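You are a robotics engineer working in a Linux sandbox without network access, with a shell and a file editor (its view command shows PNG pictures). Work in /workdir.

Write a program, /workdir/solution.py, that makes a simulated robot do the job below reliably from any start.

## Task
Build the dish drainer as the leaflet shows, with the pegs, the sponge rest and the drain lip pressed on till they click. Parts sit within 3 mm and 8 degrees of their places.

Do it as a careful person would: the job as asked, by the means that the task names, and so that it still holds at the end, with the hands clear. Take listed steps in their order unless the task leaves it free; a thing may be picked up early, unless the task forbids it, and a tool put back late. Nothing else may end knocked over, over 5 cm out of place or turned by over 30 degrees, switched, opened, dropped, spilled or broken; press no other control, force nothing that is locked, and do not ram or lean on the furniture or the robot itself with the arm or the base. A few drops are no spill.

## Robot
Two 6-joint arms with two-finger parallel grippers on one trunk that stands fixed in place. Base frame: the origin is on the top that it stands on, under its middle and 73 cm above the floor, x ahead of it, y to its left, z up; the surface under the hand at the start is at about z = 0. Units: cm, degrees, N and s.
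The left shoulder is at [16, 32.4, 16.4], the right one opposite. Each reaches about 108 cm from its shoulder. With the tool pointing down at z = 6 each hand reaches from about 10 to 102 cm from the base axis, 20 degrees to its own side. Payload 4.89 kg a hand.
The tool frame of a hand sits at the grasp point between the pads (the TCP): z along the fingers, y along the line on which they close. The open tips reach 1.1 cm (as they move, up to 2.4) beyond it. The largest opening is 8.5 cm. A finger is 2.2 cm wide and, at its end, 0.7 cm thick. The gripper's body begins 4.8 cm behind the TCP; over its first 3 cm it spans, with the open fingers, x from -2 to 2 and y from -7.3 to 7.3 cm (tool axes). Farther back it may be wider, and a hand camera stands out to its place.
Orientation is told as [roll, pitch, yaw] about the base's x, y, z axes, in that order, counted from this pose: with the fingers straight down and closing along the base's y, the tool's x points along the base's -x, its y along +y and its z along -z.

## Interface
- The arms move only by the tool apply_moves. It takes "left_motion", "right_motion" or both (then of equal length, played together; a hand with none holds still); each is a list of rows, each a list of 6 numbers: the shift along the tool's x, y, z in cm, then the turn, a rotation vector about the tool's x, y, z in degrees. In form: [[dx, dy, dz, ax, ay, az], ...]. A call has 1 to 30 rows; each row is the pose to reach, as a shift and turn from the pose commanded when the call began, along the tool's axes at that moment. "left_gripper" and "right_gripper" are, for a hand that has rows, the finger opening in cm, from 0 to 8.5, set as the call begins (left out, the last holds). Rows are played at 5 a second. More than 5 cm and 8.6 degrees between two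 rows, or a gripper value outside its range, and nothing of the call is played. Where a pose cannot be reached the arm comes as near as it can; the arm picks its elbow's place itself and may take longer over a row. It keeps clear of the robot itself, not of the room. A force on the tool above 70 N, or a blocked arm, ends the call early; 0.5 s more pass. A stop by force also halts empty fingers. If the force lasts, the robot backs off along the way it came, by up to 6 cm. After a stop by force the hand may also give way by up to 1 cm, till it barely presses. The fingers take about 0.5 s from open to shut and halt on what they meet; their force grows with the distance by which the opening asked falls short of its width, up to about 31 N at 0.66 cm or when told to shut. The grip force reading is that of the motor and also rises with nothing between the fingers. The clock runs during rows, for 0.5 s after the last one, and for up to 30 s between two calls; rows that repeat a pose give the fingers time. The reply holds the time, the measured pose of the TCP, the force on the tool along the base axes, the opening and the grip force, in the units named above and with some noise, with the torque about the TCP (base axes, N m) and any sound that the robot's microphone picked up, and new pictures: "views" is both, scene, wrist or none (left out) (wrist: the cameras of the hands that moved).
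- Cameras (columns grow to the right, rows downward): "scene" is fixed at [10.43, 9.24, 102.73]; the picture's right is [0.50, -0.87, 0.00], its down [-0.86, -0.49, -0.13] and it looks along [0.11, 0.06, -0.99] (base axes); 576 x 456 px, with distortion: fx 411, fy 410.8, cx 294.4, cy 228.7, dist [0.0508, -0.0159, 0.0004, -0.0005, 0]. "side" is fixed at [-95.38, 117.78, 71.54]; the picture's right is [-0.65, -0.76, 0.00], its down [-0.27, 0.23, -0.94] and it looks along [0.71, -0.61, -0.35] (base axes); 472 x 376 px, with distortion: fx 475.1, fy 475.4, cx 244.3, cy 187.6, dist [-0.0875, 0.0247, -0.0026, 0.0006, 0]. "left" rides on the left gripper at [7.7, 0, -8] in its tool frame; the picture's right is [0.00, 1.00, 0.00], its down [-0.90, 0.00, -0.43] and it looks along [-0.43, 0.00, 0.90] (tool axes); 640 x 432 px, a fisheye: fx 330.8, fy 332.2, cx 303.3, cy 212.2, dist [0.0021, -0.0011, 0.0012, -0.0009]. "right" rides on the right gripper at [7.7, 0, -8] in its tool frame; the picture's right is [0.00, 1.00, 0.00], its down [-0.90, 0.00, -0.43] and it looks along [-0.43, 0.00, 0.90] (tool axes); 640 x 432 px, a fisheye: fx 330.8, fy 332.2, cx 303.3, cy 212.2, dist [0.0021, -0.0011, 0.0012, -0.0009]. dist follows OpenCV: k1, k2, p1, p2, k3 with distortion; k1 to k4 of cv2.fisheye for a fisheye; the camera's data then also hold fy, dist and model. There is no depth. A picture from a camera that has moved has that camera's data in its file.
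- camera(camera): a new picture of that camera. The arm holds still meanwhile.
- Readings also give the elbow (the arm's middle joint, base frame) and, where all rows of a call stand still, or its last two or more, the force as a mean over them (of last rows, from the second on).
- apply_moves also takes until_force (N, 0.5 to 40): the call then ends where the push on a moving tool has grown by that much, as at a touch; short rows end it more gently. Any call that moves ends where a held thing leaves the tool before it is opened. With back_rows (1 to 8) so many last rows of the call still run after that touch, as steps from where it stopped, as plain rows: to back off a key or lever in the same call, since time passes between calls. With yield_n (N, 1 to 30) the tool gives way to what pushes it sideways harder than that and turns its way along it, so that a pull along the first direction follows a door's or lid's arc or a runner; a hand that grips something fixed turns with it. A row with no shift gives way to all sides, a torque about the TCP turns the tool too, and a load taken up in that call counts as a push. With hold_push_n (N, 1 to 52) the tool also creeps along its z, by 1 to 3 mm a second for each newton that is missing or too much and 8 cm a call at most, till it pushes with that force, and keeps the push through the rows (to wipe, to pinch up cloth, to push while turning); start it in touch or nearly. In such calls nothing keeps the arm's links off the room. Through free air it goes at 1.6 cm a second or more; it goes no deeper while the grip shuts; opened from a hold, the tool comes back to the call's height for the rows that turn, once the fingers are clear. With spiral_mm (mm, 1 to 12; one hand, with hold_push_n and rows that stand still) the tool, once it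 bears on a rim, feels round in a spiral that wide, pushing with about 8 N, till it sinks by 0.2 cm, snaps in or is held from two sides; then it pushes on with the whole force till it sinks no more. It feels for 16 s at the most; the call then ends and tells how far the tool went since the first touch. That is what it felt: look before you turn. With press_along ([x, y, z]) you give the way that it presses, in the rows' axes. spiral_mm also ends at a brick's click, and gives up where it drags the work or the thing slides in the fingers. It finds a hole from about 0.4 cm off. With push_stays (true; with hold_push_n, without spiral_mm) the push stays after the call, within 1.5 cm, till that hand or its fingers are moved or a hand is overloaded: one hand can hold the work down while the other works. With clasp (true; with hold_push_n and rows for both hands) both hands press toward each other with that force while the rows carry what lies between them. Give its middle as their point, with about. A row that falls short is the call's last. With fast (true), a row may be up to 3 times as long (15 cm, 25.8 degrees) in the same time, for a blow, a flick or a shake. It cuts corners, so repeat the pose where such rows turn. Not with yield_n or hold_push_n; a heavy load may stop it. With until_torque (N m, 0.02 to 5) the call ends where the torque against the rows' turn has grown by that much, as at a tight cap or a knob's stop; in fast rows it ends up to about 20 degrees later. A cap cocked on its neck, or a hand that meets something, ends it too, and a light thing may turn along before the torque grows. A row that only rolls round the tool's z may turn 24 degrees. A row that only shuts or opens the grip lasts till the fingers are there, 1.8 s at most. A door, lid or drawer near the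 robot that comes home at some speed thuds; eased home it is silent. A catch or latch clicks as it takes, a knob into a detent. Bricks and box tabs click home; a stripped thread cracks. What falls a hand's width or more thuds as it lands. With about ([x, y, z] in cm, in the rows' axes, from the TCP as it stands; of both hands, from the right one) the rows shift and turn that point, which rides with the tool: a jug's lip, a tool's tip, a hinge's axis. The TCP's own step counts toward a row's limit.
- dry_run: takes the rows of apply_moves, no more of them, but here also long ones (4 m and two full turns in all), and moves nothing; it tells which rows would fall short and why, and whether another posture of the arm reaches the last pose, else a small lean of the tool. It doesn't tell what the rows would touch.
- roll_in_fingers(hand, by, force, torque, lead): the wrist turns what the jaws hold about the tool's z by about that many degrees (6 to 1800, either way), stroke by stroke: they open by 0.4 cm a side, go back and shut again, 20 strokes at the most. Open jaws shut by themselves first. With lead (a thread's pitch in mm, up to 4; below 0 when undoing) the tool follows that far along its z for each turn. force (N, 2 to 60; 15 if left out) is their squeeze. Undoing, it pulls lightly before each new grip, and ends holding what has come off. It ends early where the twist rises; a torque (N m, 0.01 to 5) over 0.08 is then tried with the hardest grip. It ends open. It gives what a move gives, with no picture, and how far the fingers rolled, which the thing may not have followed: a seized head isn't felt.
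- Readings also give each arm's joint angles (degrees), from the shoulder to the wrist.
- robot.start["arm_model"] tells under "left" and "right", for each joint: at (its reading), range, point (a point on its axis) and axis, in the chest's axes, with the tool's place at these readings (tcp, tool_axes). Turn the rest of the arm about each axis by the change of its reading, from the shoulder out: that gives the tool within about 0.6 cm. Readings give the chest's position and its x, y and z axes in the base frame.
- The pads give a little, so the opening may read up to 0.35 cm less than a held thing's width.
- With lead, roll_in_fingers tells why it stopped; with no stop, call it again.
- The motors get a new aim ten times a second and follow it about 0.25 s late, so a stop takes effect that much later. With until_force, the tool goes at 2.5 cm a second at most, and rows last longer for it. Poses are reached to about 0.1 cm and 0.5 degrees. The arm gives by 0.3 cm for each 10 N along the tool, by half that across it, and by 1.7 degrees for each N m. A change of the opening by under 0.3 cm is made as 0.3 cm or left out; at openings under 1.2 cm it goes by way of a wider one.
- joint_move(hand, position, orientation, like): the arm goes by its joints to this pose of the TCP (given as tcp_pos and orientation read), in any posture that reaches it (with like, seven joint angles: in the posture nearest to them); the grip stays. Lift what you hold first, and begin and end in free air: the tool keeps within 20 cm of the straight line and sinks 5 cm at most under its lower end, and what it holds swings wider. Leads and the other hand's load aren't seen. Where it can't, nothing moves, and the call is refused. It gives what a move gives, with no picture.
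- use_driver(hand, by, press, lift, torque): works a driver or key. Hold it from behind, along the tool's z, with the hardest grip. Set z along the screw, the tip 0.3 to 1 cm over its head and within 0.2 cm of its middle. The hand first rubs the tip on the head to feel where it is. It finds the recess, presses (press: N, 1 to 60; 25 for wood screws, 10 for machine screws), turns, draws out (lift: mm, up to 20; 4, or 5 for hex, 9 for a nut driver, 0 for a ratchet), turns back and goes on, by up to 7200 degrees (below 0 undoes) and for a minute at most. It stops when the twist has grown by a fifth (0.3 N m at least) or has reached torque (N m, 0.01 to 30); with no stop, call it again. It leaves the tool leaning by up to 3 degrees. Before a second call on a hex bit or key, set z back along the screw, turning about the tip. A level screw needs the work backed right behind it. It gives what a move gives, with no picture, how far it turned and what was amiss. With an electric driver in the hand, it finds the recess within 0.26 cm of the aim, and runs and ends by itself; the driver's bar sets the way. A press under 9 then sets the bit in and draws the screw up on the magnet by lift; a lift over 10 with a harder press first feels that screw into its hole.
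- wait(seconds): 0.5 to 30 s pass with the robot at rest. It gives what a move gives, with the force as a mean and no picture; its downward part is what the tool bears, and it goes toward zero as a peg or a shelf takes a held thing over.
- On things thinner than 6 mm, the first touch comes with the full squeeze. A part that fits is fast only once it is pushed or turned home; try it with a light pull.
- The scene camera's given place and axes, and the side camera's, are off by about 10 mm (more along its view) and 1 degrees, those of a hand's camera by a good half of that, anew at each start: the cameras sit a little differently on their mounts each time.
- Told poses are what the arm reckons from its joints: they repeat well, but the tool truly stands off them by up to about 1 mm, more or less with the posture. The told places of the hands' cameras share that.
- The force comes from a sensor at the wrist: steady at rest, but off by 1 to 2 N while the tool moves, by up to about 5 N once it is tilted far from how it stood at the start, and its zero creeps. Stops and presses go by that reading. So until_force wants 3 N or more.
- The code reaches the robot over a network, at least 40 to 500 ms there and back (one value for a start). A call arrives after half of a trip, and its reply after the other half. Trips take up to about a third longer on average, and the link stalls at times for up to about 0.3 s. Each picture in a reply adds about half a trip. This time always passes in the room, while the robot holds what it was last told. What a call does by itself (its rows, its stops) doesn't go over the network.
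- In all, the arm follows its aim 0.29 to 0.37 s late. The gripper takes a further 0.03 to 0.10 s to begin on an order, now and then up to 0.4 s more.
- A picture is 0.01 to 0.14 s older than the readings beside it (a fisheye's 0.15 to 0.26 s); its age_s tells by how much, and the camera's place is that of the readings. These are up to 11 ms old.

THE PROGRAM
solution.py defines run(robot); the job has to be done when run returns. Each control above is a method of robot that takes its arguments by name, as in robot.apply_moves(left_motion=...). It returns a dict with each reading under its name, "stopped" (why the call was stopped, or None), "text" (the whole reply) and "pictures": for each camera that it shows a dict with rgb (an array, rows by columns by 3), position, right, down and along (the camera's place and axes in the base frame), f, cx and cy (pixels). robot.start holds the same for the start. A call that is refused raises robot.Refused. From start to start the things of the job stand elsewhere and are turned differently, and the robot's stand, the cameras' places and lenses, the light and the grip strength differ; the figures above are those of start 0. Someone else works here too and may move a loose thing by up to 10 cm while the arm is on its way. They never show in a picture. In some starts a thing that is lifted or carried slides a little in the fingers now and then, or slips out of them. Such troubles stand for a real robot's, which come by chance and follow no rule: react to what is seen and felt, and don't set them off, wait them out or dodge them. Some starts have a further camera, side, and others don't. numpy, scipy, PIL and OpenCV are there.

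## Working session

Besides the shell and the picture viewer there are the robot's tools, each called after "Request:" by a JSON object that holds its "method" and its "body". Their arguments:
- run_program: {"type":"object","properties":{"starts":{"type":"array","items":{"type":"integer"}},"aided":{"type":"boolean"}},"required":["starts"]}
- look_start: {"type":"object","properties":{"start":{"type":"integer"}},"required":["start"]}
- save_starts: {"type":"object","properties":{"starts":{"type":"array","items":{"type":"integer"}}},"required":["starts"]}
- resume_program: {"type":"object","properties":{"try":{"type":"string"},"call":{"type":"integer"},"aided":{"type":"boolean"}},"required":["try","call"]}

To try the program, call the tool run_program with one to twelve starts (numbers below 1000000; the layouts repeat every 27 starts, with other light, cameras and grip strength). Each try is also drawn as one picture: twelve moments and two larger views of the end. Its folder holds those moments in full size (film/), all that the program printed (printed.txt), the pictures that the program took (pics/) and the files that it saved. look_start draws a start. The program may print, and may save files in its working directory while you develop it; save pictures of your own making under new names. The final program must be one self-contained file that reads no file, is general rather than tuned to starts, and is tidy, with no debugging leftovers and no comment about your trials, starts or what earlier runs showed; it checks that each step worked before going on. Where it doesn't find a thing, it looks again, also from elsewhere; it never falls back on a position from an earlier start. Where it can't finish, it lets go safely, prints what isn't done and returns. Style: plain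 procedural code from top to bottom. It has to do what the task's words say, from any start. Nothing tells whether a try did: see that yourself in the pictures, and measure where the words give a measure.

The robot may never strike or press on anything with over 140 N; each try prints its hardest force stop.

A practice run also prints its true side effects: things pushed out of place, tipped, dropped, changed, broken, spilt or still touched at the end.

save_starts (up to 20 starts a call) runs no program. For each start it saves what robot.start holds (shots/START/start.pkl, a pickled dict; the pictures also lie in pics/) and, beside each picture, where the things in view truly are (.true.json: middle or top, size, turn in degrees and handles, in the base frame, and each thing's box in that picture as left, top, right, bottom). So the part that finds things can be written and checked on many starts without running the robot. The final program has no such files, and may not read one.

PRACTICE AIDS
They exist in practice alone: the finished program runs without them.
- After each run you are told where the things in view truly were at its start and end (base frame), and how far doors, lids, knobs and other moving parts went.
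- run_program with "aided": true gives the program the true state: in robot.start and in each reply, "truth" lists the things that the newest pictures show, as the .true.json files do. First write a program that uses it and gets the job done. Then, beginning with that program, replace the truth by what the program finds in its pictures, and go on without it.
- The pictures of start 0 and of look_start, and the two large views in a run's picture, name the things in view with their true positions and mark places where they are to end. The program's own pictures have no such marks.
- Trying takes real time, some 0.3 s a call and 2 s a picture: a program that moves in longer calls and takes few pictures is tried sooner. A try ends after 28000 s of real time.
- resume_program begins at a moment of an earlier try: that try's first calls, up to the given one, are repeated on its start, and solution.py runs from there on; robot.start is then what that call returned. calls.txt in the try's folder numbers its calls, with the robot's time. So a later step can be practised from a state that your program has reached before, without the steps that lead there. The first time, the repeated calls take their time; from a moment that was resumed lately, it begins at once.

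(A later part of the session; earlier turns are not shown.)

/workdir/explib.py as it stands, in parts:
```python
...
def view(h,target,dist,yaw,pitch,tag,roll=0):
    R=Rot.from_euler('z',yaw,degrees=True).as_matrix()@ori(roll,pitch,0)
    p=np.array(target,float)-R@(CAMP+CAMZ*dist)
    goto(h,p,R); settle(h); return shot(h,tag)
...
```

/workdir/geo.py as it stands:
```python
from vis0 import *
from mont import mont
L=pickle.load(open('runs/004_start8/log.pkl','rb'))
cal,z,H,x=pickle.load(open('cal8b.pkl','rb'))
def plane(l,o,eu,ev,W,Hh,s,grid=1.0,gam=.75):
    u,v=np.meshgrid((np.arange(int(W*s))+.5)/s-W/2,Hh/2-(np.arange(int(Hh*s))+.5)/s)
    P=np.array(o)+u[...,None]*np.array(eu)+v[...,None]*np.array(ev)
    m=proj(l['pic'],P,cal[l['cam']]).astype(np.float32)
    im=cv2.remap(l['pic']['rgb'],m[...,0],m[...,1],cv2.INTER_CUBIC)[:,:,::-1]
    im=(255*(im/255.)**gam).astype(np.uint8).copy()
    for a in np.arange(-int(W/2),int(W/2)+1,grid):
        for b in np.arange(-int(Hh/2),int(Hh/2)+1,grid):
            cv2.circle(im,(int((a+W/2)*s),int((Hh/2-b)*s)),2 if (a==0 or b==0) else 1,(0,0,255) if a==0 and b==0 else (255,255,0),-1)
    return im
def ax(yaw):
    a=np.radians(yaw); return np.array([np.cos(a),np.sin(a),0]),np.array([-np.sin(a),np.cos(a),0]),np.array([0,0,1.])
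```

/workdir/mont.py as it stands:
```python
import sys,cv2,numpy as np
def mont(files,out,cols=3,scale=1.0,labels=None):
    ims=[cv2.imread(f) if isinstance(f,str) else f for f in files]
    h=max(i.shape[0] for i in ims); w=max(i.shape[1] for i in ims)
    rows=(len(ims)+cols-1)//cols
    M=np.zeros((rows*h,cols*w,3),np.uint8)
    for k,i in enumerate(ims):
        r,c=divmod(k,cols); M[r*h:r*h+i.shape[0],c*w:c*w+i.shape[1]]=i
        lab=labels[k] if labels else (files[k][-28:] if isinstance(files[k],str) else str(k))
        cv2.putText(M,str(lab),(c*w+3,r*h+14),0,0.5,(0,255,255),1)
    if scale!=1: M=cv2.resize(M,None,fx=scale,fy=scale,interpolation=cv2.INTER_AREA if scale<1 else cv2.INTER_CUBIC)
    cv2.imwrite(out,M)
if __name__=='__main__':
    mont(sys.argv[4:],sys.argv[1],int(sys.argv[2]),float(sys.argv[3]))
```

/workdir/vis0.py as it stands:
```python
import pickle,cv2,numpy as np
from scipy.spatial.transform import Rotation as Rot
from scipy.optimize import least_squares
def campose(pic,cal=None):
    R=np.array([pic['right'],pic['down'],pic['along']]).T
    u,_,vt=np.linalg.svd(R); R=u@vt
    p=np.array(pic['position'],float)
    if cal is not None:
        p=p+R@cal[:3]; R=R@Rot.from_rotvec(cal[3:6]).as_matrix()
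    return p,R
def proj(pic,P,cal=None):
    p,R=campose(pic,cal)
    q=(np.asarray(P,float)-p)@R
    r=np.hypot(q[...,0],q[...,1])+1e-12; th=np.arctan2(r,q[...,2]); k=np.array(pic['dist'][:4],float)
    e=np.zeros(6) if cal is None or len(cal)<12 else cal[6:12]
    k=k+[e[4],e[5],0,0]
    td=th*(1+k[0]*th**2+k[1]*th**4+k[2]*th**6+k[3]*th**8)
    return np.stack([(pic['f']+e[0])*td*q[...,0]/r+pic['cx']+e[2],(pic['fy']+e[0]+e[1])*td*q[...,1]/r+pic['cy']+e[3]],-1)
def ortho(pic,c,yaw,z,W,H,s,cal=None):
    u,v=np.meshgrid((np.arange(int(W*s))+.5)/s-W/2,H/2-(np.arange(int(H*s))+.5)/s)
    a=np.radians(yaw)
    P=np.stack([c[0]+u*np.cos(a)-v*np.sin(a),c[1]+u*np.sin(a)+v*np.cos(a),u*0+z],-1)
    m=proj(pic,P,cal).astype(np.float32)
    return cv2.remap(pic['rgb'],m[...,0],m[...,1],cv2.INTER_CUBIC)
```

View /workdir/v/a.png

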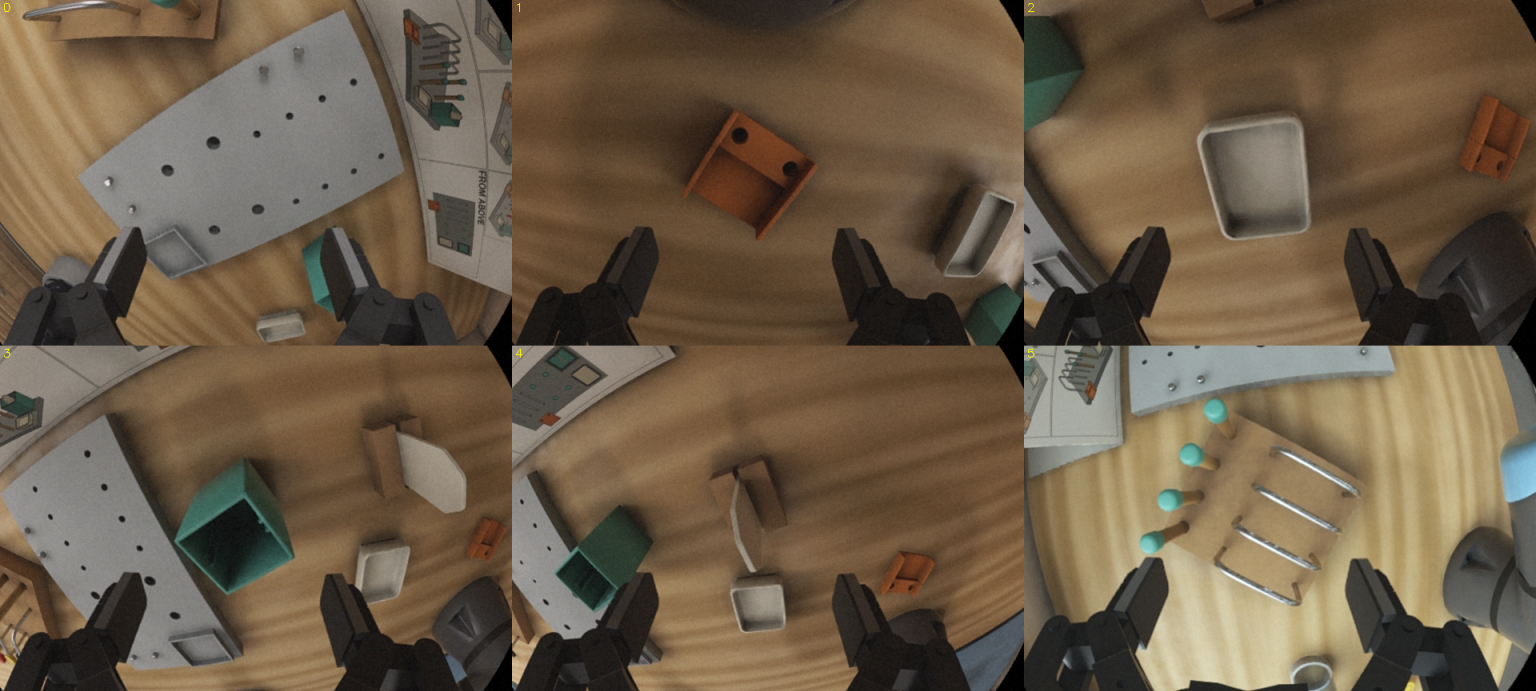

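```bash
cd /workdir && python - <<'E'
import pickle,cv2,numpy as np
from vis0 import *
from mont import mont
K=pickle.load(open('runs/003_start8/log.pkl','rb'))
mont([K[i]['pic']['rgb'][:,:,::-1] for i in (1,4,7,10)],'v/a.png',2,1.2)
E
```

```text
(no output)
```

View /workdir/v/a.png

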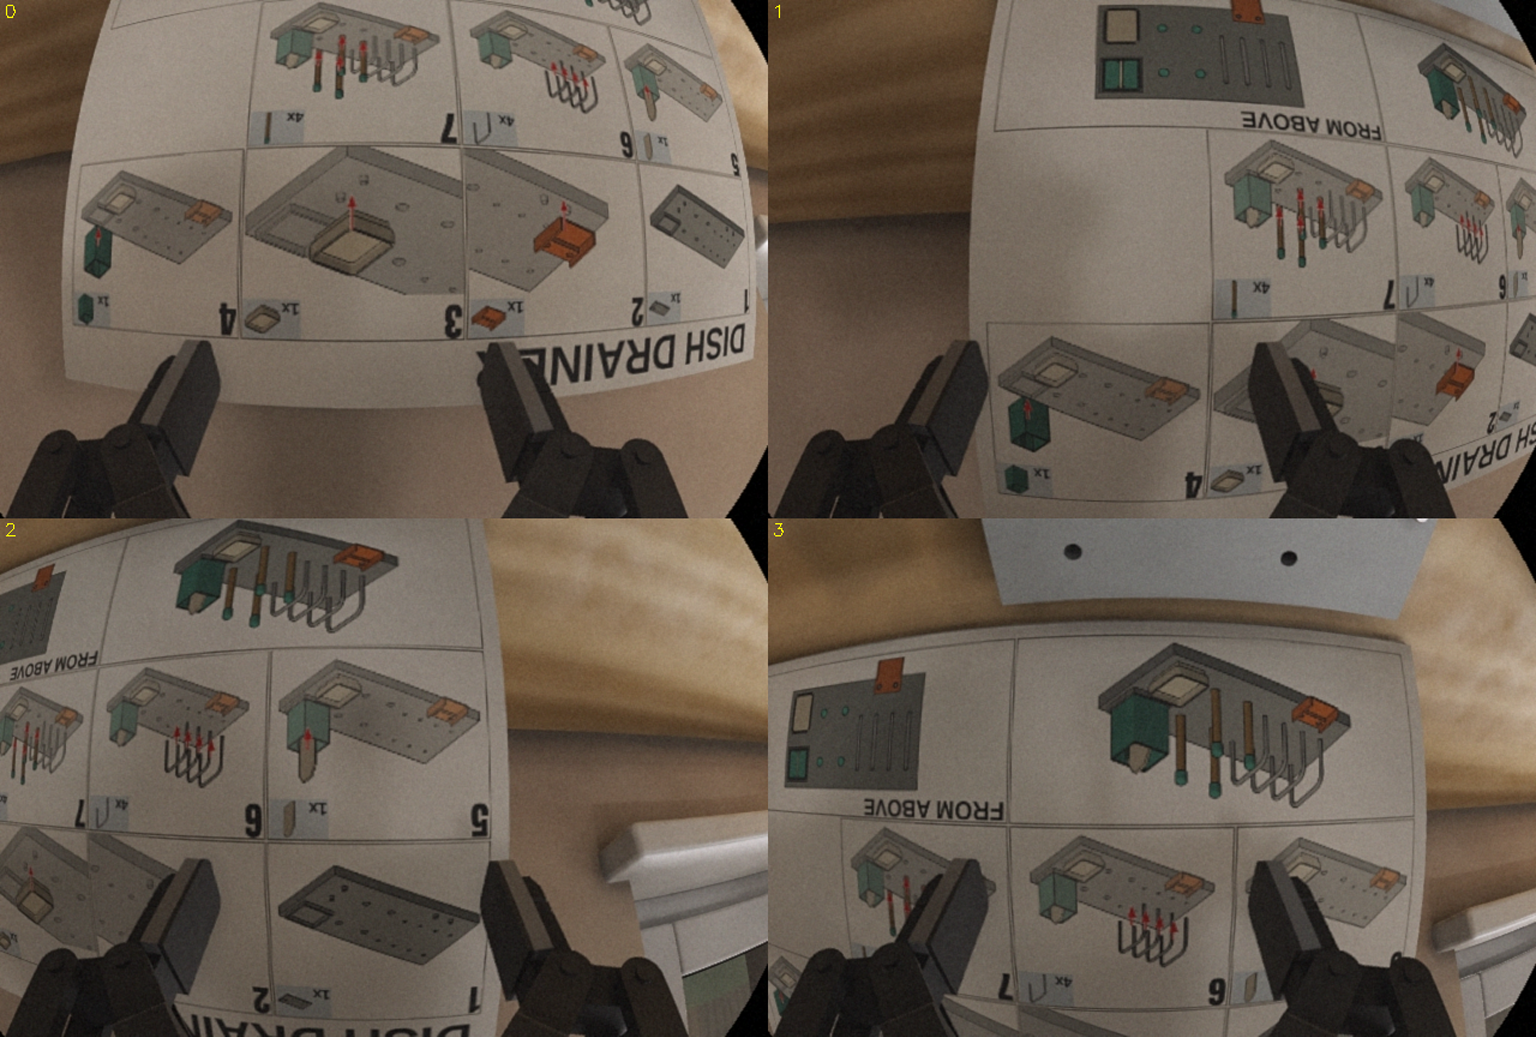

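```bash
cd /workdir && python - <<'E'
import pickle,numpy as np
L=pickle.load(open('runs/004_start8/log.pkl','rb'))
l=L[3]
print({k:v for k,v in l['pic'].items() if k!='rgb'})
print({k:v for k,v in l['last'].items() if k not in('truth','text')})
print(l['last']['text'])
import cv2
from geo import *
for i in (14,15,16,17,18,19,20,21,22): print(i,L[i]['tag'],np.round(L[i]['pic']['position'],1),end='; ')
E
python - <<'E'
import sys; sys.path.insert(0,'/workdir')
import os; os.chdir('/workdir')
from geo import *
ims=[]
for i,(x0,y0,w,h) in ((24,(220,100,200,200)),(25,(220,100,200,200)),(27,(220,100,200,200)),(29,(220,100,200,200)),(30,(220,100,200,200)),(31,(220,100,200,200)),(55,(120,60,300,300)),(58,(120,60,300,300)),(60,(120,60,300,300))):
    im=L[i]['pic']['rgb'][y0:y0+h,x0:x0+w,::-1]
    im=(255*(im/255.)**.75).astype(np.uint8)
    ims.append(cv2.resize(im,(500,500),interpolation=cv2.INTER_CUBIC))
mont(ims,'v/a.png',3,0.9)
E
```

```text
{'position': array([28.34, -5.83, 24.87]), 'right': array([-0.8661,  0.4999,  0.0052]), 'down': array([0.4528, 0.7799, 0.4321]), 'along': array([ 0.2119,  0.3766, -0.9018]), 'f': 330.8, 'cx': 303.3, 'cy': 212.2, 'fy': 332.2, 'dist': array([ 0.0021, -0.0011,  0.0012, -0.0009]), 'model': 'fisheye', 'age_s': 0.182}
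{'stopped': None, 'time_s': 21.0, 'left_tcp_pos': [35.03, 62.03, 38.0], 'left_orientation': [0.0, 0.0, 0.0], 'left_wrist_force': [0.0, 0.0, -0.3], 'left_mean force': [0.09, -0.13, -0.33], 'left_moment': [0.0, 0.0, -0.01], 'left_finger_gap': 8.52, 'left_grasp_force': 0.1, 'left_joint angles': [-56.9, -22.2, 0.0, 102.7, 80.5, 90.0, -56.9], 'left_elbow': [-2.2, 28.19, 55.8], 'right_tcp_pos': [32.26, 0.89, 16.9], 'right_orientation': [0.3, -0.1, 60.0], 'right_wrist_force': [0.1, 0.2, 0.2], 'right_mean force': [0.29, 0.54, 0.16], 'right_moment': [-0.02, 0.03, 0.0], 'right_finger_gap': 8.52, 'right_grasp_force': 0.0, 'right_joint angles': [43.0, 4.6, 0.0, 112.1, 116.8, 89.7, -17.0], 'right_elbow': [7.99, -39.21, 58.79], "right joints allow a turn about the tool's z of": [190.0, -150.0], 'chest position': [-0.01, 0.01, 16.4], 'chest axes': [[1.0, 0.0, 0.0], [0.0, 1.0, 0.0], [0.0, 0.0, 1.0]]}
time_s: 21.0
left_tcp_pos: [35.03, 62.03, 38.0]
left_orientation: [0.0, 0.0, 0.0]
left_wrist_force: [0.0, 0.0, -0.3]
left_mean force: [0.09, -0.13, -0.33]
left_moment: [0.0, 0.0, -0.01]
left_finger_gap: 8.52
left_grasp_force: 0.1
left_joint angles: [-56.9, -22.2, 0.0, 102.7, 80.5, 90.0, -56.9]
left_elbow: [-2.2, 28.19, 55.8]
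right_tcp_pos: [32.26, 0.89, 16.9]
right_orientation: [0.3, -0.1, 60.0]
right_wrist_force: [0.1, 0.2, 0.2]
right_mean force: [0.29, 0.54, 0.16]
right_moment: [-0.02, 0.03, 0.0]
right_finger_gap: 8.52
right_grasp_force: 0.0
right_joint angles: [43.0, 4.6, 0.0, 112.1, 116.8, 89.7, -17.0]
right_elbow: [7.99, -39.21, 58.79]
right joints allow a turn about the tool's z of: [190.0, -150.0]
chest position: [-0.01, 0.01, 16.4]
chest axes: [[1.0, 0.0, 0.0], [0.0, 1.0, 0.0], [0.0, 0.0, 1.0]]
14 drain lip [ 21.6 -42.3  15.8]; 15 drain lip [ 17.1 -42.3  14.9]; 16 drain lip [ 17.  -42.5  14.9]; 17 drain lip [ 17.  -42.5  14.9]; 18 drain lip [ 17.  -42.5  14.9]; 19 drain lip [ 17.7 -43.7  15.2]; 20 drain lip [ 17.7 -43.7  15.2]; 21 drain lip [ 17.7 -43.7  15.2]; 22 drain lip [ 17.3 -41.9  15.3]; 
```

View /workdir/v/a.png

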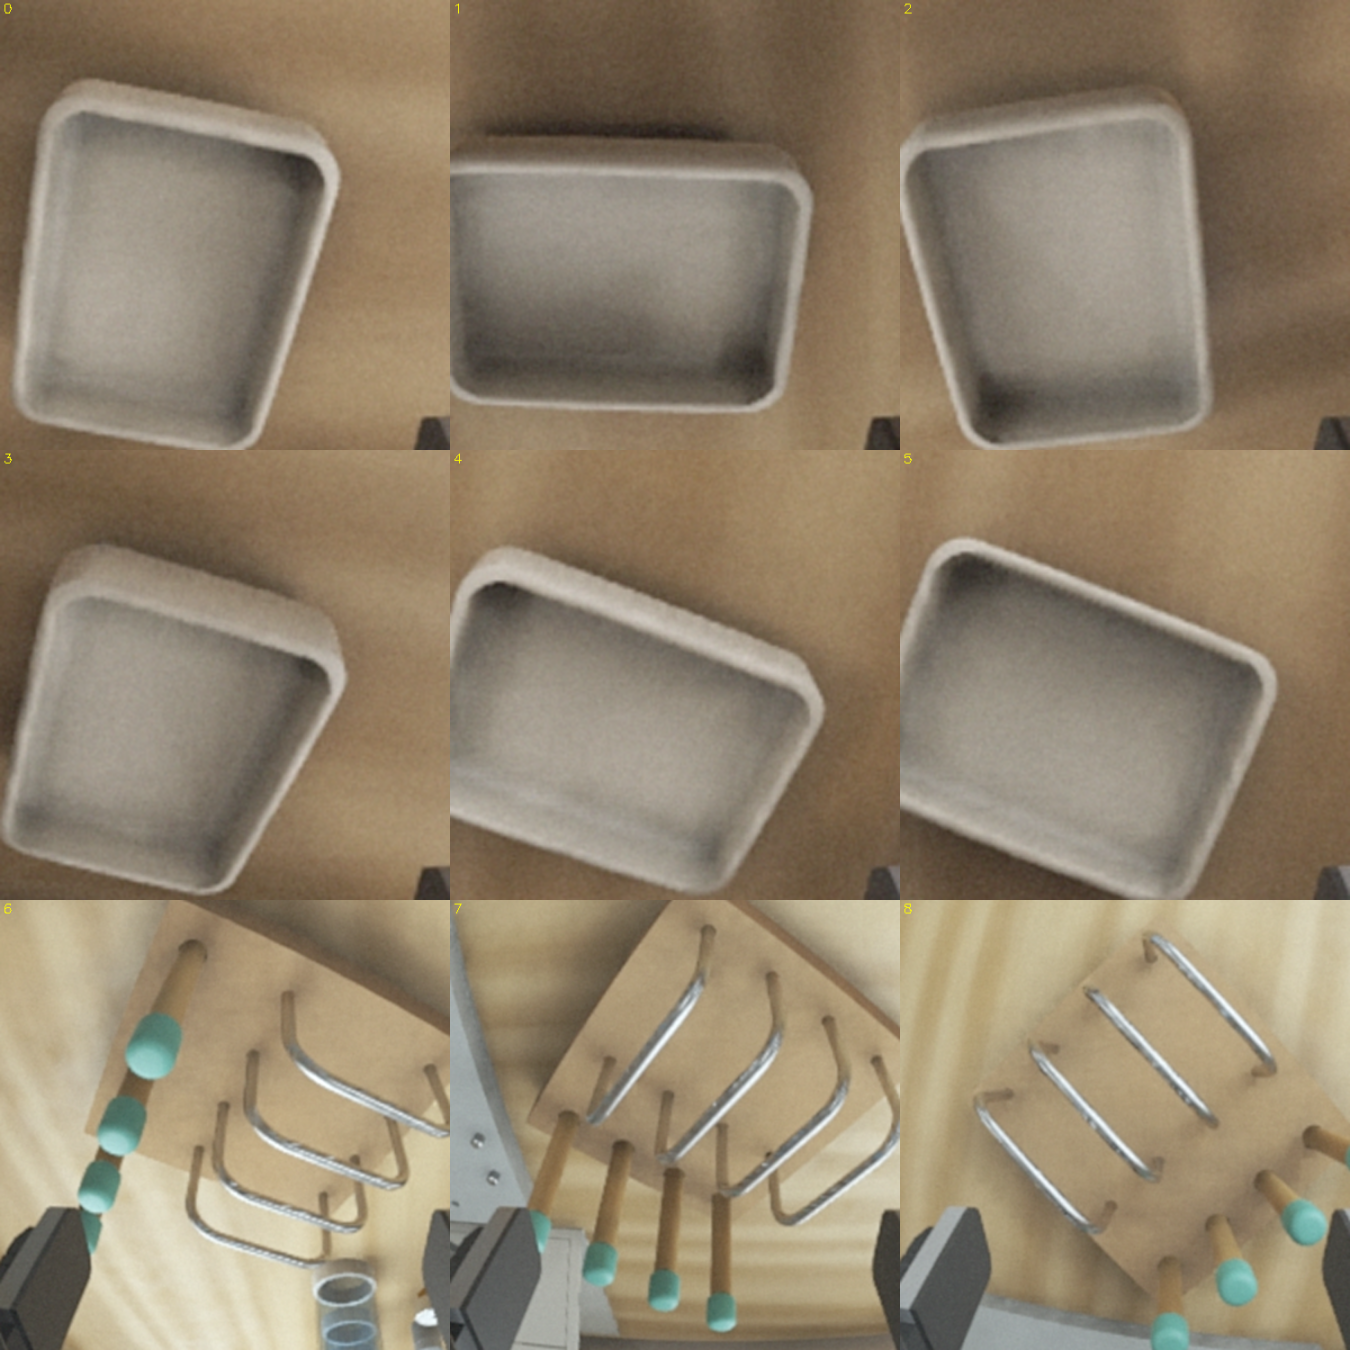

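```bash
mkdir -p /workdir/src && cd /workdir && cat > src/a_geom.py <<'E'
import cv2
import numpy as np
from scipy.optimize import least_squares
from scipy.spatial.transform import Rotation

X, Y, Z = np.eye(3)
HANDS = ("left", "right")


# ---------------------------------------------------------------- frames

def frame(position=(0, 0, 0), turn=(0, 0, 0)):
    """4x4 frame from a position and a rotation vector in degrees."""
    result = np.eye(4)
    result[:3, :3] = Rotation.from_rotvec(turn, degrees=True).as_matrix()
    result[:3, 3] = position
    return result


def level(x, y, z, yaw=0.0):
    return frame((x, y, z), Z * yaw)


def inverse(pose):
    return np.linalg.inv(pose)


def moved(pose, points):
    return np.asarray(points, float) @ pose[:3, :3].T + pose[:3, 3]


def as_row(pose):
    return np.r_[pose[:3, 3], Rotation.from_matrix(pose[:3, :3]).as_rotvec(degrees=True)]


def yaw_of(pose):
    return np.degrees(np.arctan2(pose[1, 0], pose[0, 0]))


def tilt_of(pose):
    return np.degrees(np.arccos(np.clip(pose[2, 2], -1, 1)))


def unit(vectors):
    return vectors / (np.linalg.norm(vectors, axis=-1, keepdims=True) + 1e-12)


def wrapped(angle):
    return (angle + 180) % 360 - 180


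DOWN = frame(turn=Y * 180)


# ---------------------------------------------------------------- shapes
# An edge is a set of rows: point, tangent, outward normal (zero: seen from all sides), wire radius.

def line(start, end, facing=(0, 0, 0), radius=0.0, step=0.35):
    start, end = np.array(start, float), np.array(end, float)
    count = max(1, round(np.linalg.norm(end - start) / step))
    points = start + np.outer((np.arange(count) + 0.5) / count, end - start)
    return np.c_[points, np.tile(np.r_[unit(end - start), facing, radius], (count, 1))]


def rod(start, end, radius, step=0.35):
    return np.r_[line(start, end, radius=radius, step=step), line(start, end, radius=-radius, step=step)]


def ring(x, y, z, radius, outward=0, count=12):
    angles = (np.arange(count) + 0.5) * 2 * np.pi / count
    out = np.c_[np.cos(angles), np.sin(angles), np.zeros(count)]
    return np.c_[(x, y, z) + radius * out, np.cross(Z, out), outward * out, np.zeros(count)]


def rim(x, y, z, half_x, half_y, corner=0.15, step=0.35):
    sides = []
    for sign in (1, -1):
        sides.append(line((x - half_x + corner, y + sign * half_y, z), (x + half_x - corner, y + sign * half_y, z), step=step))
        sides.append(line((x + sign * half_x, y - half_y + corner, z), (x + sign * half_x, y + half_y - corner, z), step=step))
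    return np.concatenate(sides)


def posts(half_x, half_y, low, high):
    return np.concatenate([line((x, y, low), (x, y, high)) for x in (half_x, -half_x) for y in (half_y, -half_y)])


def box(x, y, half_x, half_y, low, high):
    return np.array([(x - half_x, y - half_y, low), (x + half_x, y + half_y, high)], float)


def shape(edges, solids=()):
    return {"edges": np.concatenate(edges), "solids": list(solids)}


# ---------------------------------------------------------------- cameras

def make_view(picture, mount):
    """A picture with its camera's frame; mount is the correction of the camera's place."""
    left, _, right = np.linalg.svd(np.array([picture["right"], picture["down"], picture["along"]]).T)
    told = frame(picture["position"])
    told[:3, :3] = left @ right
    return {"image": cv2.GaussianBlur(picture["rgb"].astype(np.float32), (0, 0), 0.7),
            "told": told, "camera": told @ mount, "hidden": [],
            "focal": np.array([picture["f"], picture["fy"]]),
            "centre": np.array([picture["cx"], picture["cy"]]), "dist": picture["dist"]}


def project(view, points):
    local = (points - view["camera"][:3, 3]) @ view["camera"][:3, :3]
    off_axis = np.hypot(local[..., 0], local[..., 1]) + 1e-9
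    angle = np.arctan2(off_axis, local[..., 2])
    bent = angle * np.polyval(np.r_[view["dist"][3::-1], 1], np.minimum(angle, 1.3) ** 2)
    return local[..., :2] * (bent / off_axis)[..., None] * view["focal"] + view["centre"]


def sample(image, pixels):
    pixels = pixels.astype(np.float32)
    return cv2.remap(image, pixels[..., 0], pixels[..., 1], cv2.INTER_LINEAR)


def in_picture(view, pixels, margin=4):
    height, width = view["image"].shape[:2]
    inside = (pixels > margin).all(-1) & (pixels < (width - margin, height - margin)).all(-1)
    return inside & (np.linalg.norm(pixels - view["centre"], axis=-1) < 345)


def blocked(points, eye, solids):
    """Which points are hidden from the eye by the boxes."""
    result = np.zeros(points.shape[:-1], bool)
    ray = eye - points + 1e-9
    for low, high in solids:
        a, b = (low + 0.04 - points) / ray, (high - 0.04 - points) / ray
        enter, leave = np.minimum(a, b).max(-1), np.maximum(a, b).min(-1)
        result |= (enter < leave) & (leave > 0) & (enter < 1)
    return result


def unhidden(view, points):
    seen = in_picture(view, project(view, points))
    for pose, solids in view["hidden"]:
        back = inverse(pose)
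        seen &= ~blocked(moved(back, points), moved(back, view["camera"][:3, 3]), solids)
    return seen


def outline(view, model, pose):
    """The model's edge points that the view shows, with their pixels and the normals there."""
    edges = model["edges"]
    eye = moved(inverse(pose), view["camera"][:3, 3])
    sight = unit(eye - edges[:, :3])
    across = np.cross(edges[:, 3:6], sight)
    points = edges[:, :3] + edges[:, 9:] * unit(across)
    seen = ((edges[:, 6:9] * sight).sum(1) >= 0) & (np.linalg.norm(across, axis=1) > 0.2)
    seen &= ~blocked(points, eye, model["solids"]) & unhidden(view, moved(pose, points))
    pixels = project(view, moved(pose, points[seen]))
    along = unit(project(view, moved(pose, points[seen] + 0.02 * edges[seen, 3:6])) - pixels)
    return points[seen], pixels, along[:, ::-1] * (1, -1), np.flatnonzero(seen)


def match_edges(view, model, pose, reach):
    """For each visible model point the nearest clear edge in the picture, within reach pixels."""
    points, pixels, normals, index = outline(view, model, pose)
    if not len(points):
        return points, normals, np.zeros(0), np.zeros(0), index
    steps = np.arange(-reach - 1, reach + 1.01, 0.5)
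    grid = pixels[:, None] + normals[:, None] * steps[:, None]
    along = normals[:, None, ::-1] * (1, -1)
    profile = sum(sample(view["image"], grid + side * along) for side in (-1.5, 0, 1.5)) / 3
    slope = np.linalg.norm(profile[:, 2:] - profile[:, :-2], axis=-1) / (profile.mean((1, 2))[:, None] + 25)
    peaks = (slope[:, 1:-1] >= slope[:, :-2]) & (slope[:, 1:-1] >= slope[:, 2:])
    merit = peaks * np.sqrt(slope[:, 1:-1]) * np.exp(-0.6 * (steps[2:-2] / reach) ** 2)
    best, each = merit.argmax(1) + 1, np.arange(len(points))
    before, top, after = (slope[each, best + k] for k in (-1, 0, 1))
    offset = steps[best + 1] + 0.25 * np.clip((before - after) / (before - 2 * top + after - 1e-9), -1, 1)
    weight = np.clip((top - 0.02) / 0.08, 0, 1) * (merit.max(1) > 0)
    return points, normals, (pixels * normals).sum(1) + offset, weight, index


def misfit(view, matches, pose):
    points, normals, targets = matches[:3]
    return (project(view, moved(pose, points)) * normals).sum(1) - targets
E
cat > meas.py <<'E'
import pickle,numpy as np,cv2,sys
exec(open('src/a_geom.py').read())
from mont import mont
np.set_printoptions(precision=3,suppress=True,linewidth=160)
L=pickle.load(open('runs/004_start8/log.pkl','rb'))
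cal,_,_,_=pickle.load(open('cal8b.pkl','rb'))
MOUNT={h:frame(cal[h][:3],np.degrees(cal[h][3:6])) for h in HANDS}
def draw(view,model,pose,scale=3,pad=25,size=None,gam=.75):
    p,px,n,_=outline(view,model,pose)
    if not len(p): return np.zeros((50,50,3),np.uint8)
    lo=np.maximum(px.min(0)-pad,0).astype(int); hi=np.minimum(px.max(0)+pad,(640,432)).astype(int)
    im=view['image'][lo[1]:hi[1],lo[0]:hi[0],::-1]
    if size: scale=size/max(im.shape[:2])
    im=cv2.resize((255*(im/255.)**gam).astype(np.uint8),None,fx=scale,fy=scale,interpolation=cv2.INTER_CUBIC)
    for q in (px-lo+.5)*scale-.5: cv2.circle(im,(int(q[0]*16),int(q[1]*16)),14,(255,0,255),-1,cv2.LINE_AA,4)
    return im
def measure(views,build,dims,pose,free_mount=False,fixpose=False,reaches=(5,3,2,2)):
    names=list(dims); d=np.array([dims[k] for k in names],float)
    for reach in reaches:
        model=build(**dict(zip(names,d)))
        M=[match_edges(v,model,pose,reach) for v in views]
        J=[]
        for i in range(len(d)):
            e=d.copy(); e[i]+=1e-4; m2=build(**dict(zip(names,e)))['edges']; J.append((m2-model['edges'])/1e-4)
        J=np.array(J)
        Js=[]
        for v,m in zip(views,M):
            E=model['edges'][m[4]]; eye=moved(inverse(pose),v['camera'][:3,3]); ac=unit(np.cross(E[:,3:6],eye-E[:,:3]))
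            Js.append(J[:,m[4],:3]+J[:,m[4],9:]*ac)
        def res(x):
            P=pose@level(x[0],x[1],0,x[2]); out=[]
            mo={h:MOUNT[h]@frame(x[3+6*i:6+6*i],x[6+6*i:9+6*i]) for i,h in enumerate(HANDS)}
            for v,m,j in zip(views,M,Js):
                v['camera']=v['told']@mo[v['hand']]
                out.append(misfit(v,(m[0]+np.tensordot(x[15:],j,1),)+m[1:],P)*m[3])
            return np.r_[np.concatenate(out),x[3:15]*(.01 if free_mount else 1e3),x[15:]*.3,x[:3]*(1e3 if fixpose else 0)]
        s=least_squares(res,np.zeros(15+len(d)),loss='cauchy',f_scale=.5,x_scale='jac'); x=s.x; res(x)
        pose=pose@level(x[0],x[1],0,x[2]); d=d+x[15:]
        for i,h in enumerate(HANDS): MOUNT[h]=MOUNT[h]@frame(x[3+6*i:6+6*i],x[6+6*i:9+6*i])
    print('med',np.median(np.abs(s.fun)).round(3),'pose',pose[:3,3],yaw_of(pose).round(2),{k:round(float(x),3) for k,x in zip(names,d)})
    return build(**dict(zip(names,d))),pose
def views(tags,L=L):
    out=[]
    for l in L:
        if l['tag'] in tags:
            v=make_view(l['pic'],MOUNT[l['cam']]); v['hand']=l['cam']; out.append(v)
    return out
if __name__=='__main__':
    def base(z,u0,pitch,va,vb,r,pu0,pu1,pva,pvb,pr,hx,hy,cu,cv,co,ci,cz,su,sva,svb,lu0,lu1,lv,sr):
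        e=[ring(u0+i*pitch,v,z,r) for i in range(4) for v in (va,vb)]+[ring(u,v,z,pr,count=16) for u in (pu0,pu1) for v in (pva,pvb)]
        e+=[rim(0,0,z,hx,hy,.3,step=1.01),rim(cu,cv,cz,co,co,.3),rim(cu,cv,cz,ci,ci,.3)]
        for u,v in ((su,sva),(su,svb),(lu0,lv),(lu1,lv)): e+=[rod((u,v,z+.05),(u,v,z+.65),sr,step=.1)]
        return shape(e)
    V=views(('base','cutlery holder','pack','cutlery divider'))
    m,p=measure(V,base,dict(z=2,u0=-13.7,pitch=3.4,va=5.7,vb=-2.7,r=.34,pu0=.35,pu1=5.85,pva=4.5,pvb=-4,pr=.64,hx=16,hy=9,cu=12.4,cv=5.2,co=3.15,ci=2.87,cz=2.9,su=12.4,sva=-2.5,svb=-6.5,lu0=-10.3,lu1=-6.9,lv=-7.4,sr=.37),level(33.9,3.75,0,180),free_mount=True,reaches=(6,4,3,2,2))
    pickle.dump((MOUNT,p),open('mount8.pkl','wb'))
    for h in HANDS: print(as_row(MOUNT[h]))
    mont([draw(V[i],m,p,size=800) for i in (0,5,8,-2)],'v/a.png',2)
E
time python meas.py
```

```text
med 0.188 pose [33.952  3.897  0.   ] -179.57 {'z': 1.979, 'u0': -13.785, 'pitch': 3.396, 'va': 5.698, 'vb': -2.698, 'r': 0.301, 'pu0': 0.301, 'pu1': 5.798, 'pva': 4.5, 'pvb': -3.996, 'pr': 0.611, 'hx': 15.98, 'hy': 9.0, 'cu': 12.332, 'cv': 4.928, 'co': 3.021, 'ci': 3.021, 'cz': 2.874, 'su': 12.286, 'sva': -2.501, 'svb': -6.562, 'lu0': -10.386, 'lu1': -6.991, 'lv': -7.377, 'sr': 0.333}
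[ 0.523  0.316 -0.112 -0.084  0.115 -0.058]
[ 0.625 -0.403 -0.234 -0.339 -0.334  0.043]
real	0m16.292s
user	0m24.571s
sys	0m0.408s
```

View /workdir/v/a.png

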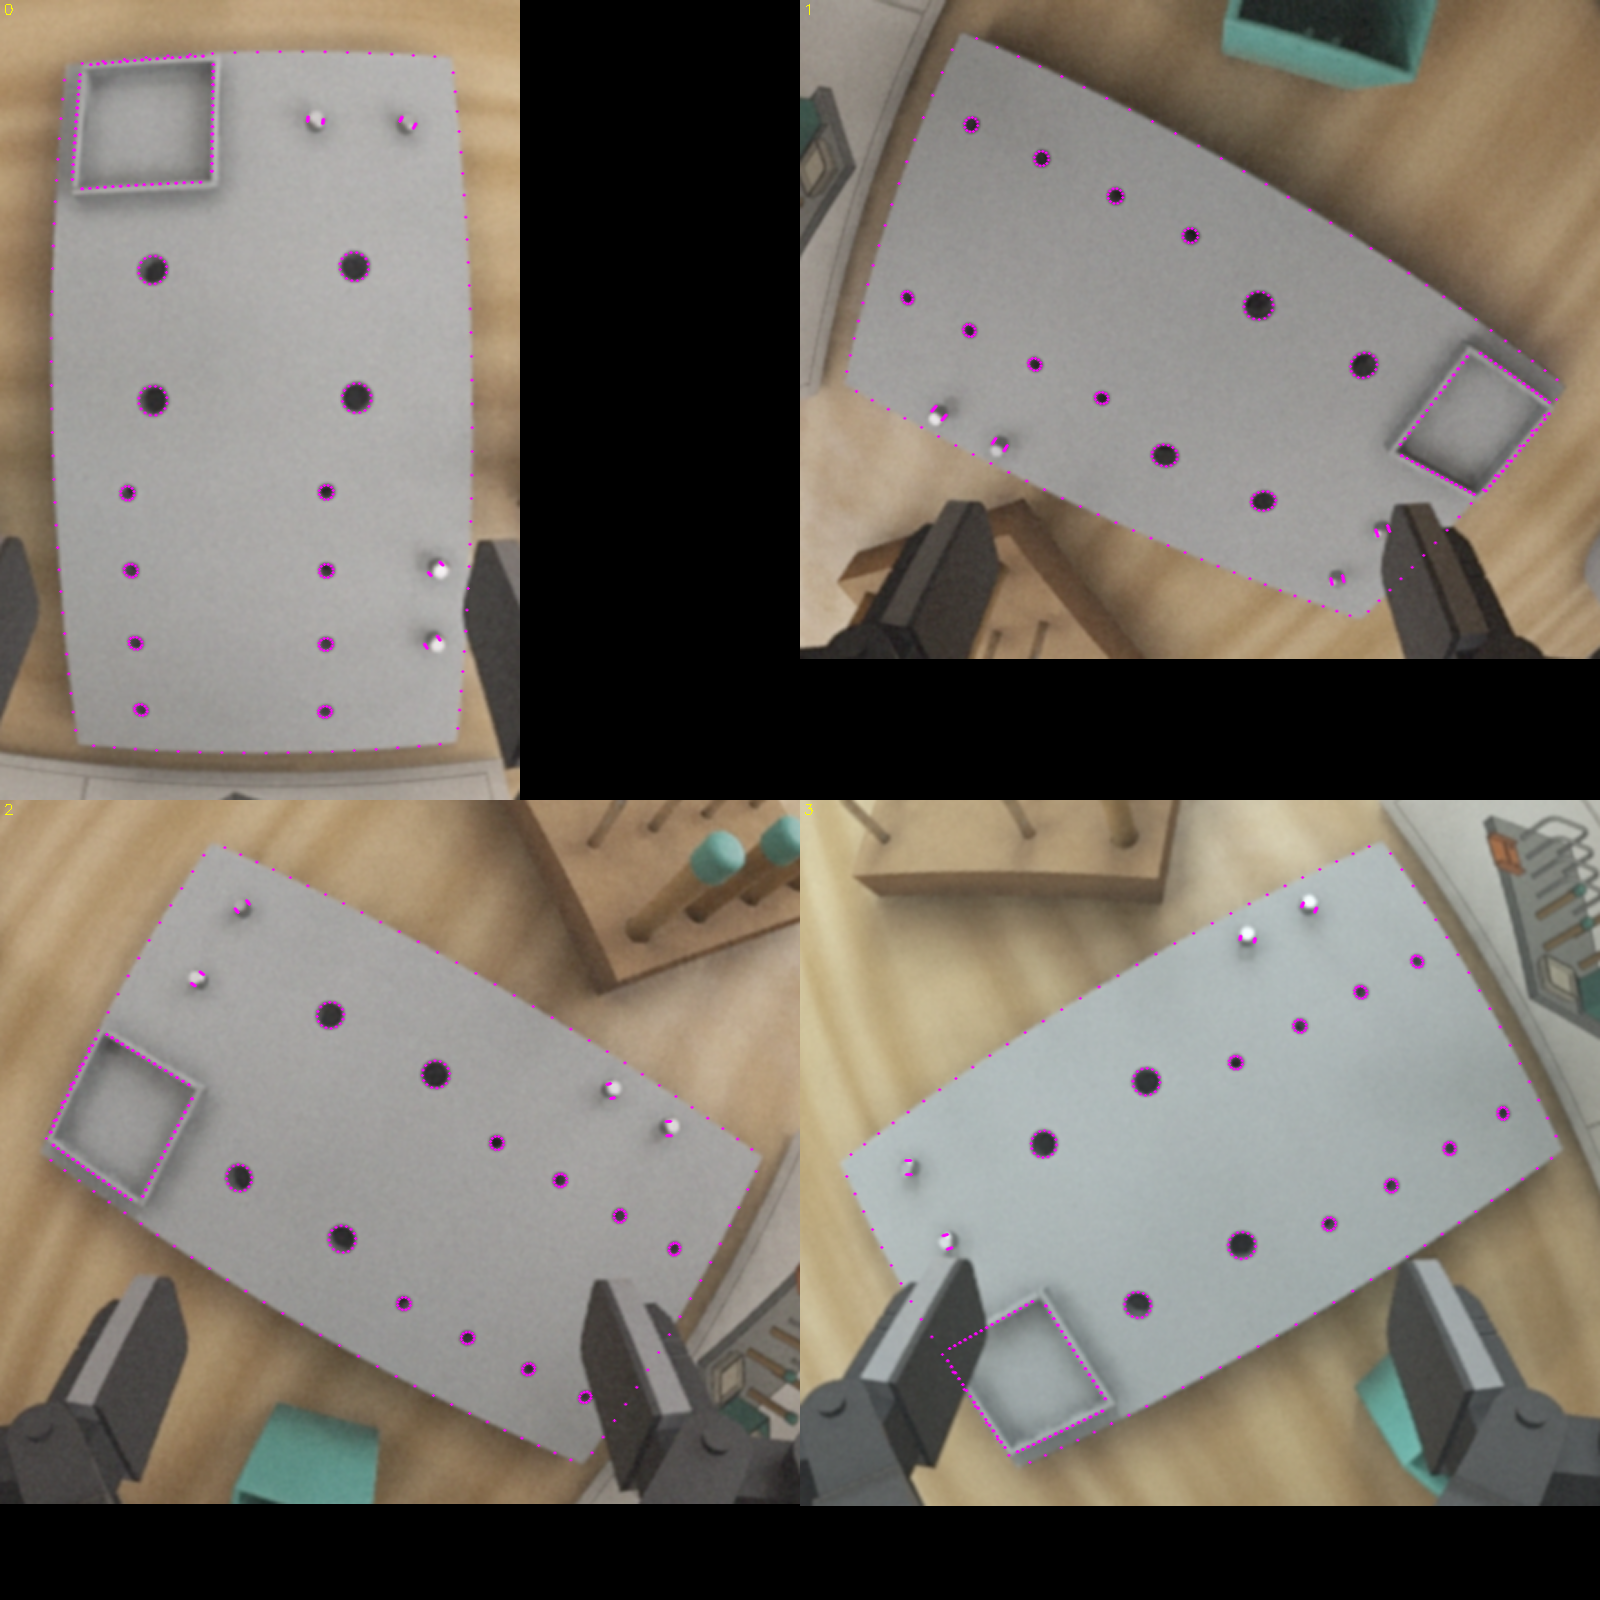

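```bash
cd /workdir && cat > meas2.py <<'E'
from meas import *
import meas
M,pb=pickle.load(open('mount8.pkl','rb')); MOUNT.update(M)
V=views(('base','cutlery holder'))
def collar(cu,cv,co,ci,cz): return shape([rim(cu,cv,cz,co,co,.3),rim(cu,cv,cz,ci,ci,.3)])
for cv in (4.7,4.8,4.9): m,p=measure(V,collar,dict(cu=12.3,cv=cv,co=3.2,ci=2.9,cz=2.9),pb,fixpose=True,reaches=(3,2,2))
ims=[draw(V[i],m,p,size=300) for i in (0,2,5,8)]
def lip(hx,hy,h,wi,dy,dz,r,ry,rx,fz):
    e=[]
    for s in (1,-1):
        e+=[line((s*hx,-hy+.1,h),(s*hx,hy-.1,h),step=.31),line((s*wi,-hy+.1,h),(s*wi,hy-.1,h),step=.31),line((s*hx,-hy+.1,0),(s*hx,hy-.1,0),step=.31),ring(s*rx,ry,dz,r)]
        e+=[line((s*hx,t*hy,.1),(s*hx,t*hy,h-.1),step=.35) for t in (1,-1)]
    e+=[line((-2.3,hy,dz),(2.3,hy,dz)),line((-2.3,dy,dz),(2.3,dy,dz)),line((-2.3,-hy,fz),(2.3,-hy,fz)),line((-2.6,hy,0),(2.6,hy,0)),line((-2.6,-hy,0),(2.6,-hy,0))]
    return shape(e,[box(s*2.55,0,.15,2.85,0,1.6) for s in (1,-1)]+[box(0,1.78,2.7,1.07,0,.85),box(0,0,2.7,2.85,0,.3)])
V=views(('drain lip','sponge rest'))
m,p=measure(V,lip,dict(hx=2.7,hy=2.85,h=1.6,wi=2.4,dy=.7,dz=.85,r=.42,ry=1.82,rx=1.7,fz=.3),level(21.8,-42.2,0,58),reaches=(5,3,2,2))
ims+=[draw(V[i],m,p,size=300) for i in (0,2,6,13)]
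def rest(hx,hy,h,w,lo):
    return shape([rim(0,0,h,hx,hy,.75),rim(0,0,h,hx-w,hy-w,.6),rim(0,0,lo,hx,hy,.75)],[box(0,0,2.8,3.7,lo,2.7)])
V=views(('sponge rest',))
m,p=measure(V,rest,dict(hx=2.8,hy=3.7,h=2.7,w=.25,lo=.9),level(25.7,-24,0,78))
ims+=[draw(V[i],m,p,size=300) for i in (0,2,4,6)]
def holder(hx,hy,h,w):
    return shape([rim(0,0,h,hx,hy),rim(0,0,h,hx-w,hy-w),rim(0,0,0,hx,hy),posts(hx,hy,.2,8.3)],[box(0,0,2.8,2.8,0,8.5)])
V=views(('cutlery holder',))
m,p=measure(V,holder,dict(hx=2.8,hy=2.8,h=8.5,w=.25),level(38.4,-12.2,0,-165))
ims+=[draw(V[i],m,p,size=300) for i in (0,2,4,6)]
mont(ims,'v/a.png',4)
E
time python meas2.py
```

```text
med 0.16 pose [33.952  3.897  0.   ] -179.57 {'cu': 12.202, 'cv': 4.785, 'co': 3.168, 'ci': 2.876, 'cz': 2.853}
med 0.159 pose [33.952  3.897  0.   ] -179.57 {'cu': 12.202, 'cv': 4.785, 'co': 3.168, 'ci': 2.876, 'cz': 2.853}
med 0.159 pose [33.952  3.897  0.   ] -179.57 {'cu': 12.202, 'cv': 4.785, 'co': 3.168, 'ci': 2.876, 'cz': 2.853}
med 0.276 pose [ 21.712 -42.219   0.   ] 58.21 {'hx': 2.695, 'hy': 2.824, 'h': 1.536, 'wi': 2.407, 'dy': 0.639, 'dz': 0.844, 'r': 0.45, 'ry': 1.724, 'rx': 1.698, 'fz': 0.283}
med 0.346 pose [ 25.57 -24.04   0.  ] 78.24 {'hx': 2.773, 'hy': 3.668, 'h': 2.652, 'w': 0.218, 'lo': 1.108}
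med 0.367 pose [ 38.32  -12.202   0.   ] -164.51 {'hx': 2.763, 'hy': 2.75, 'h': 8.469, 'w': 0.232}
real	0m4.999s
user	0m9.241s
sys	0m0.227s
```

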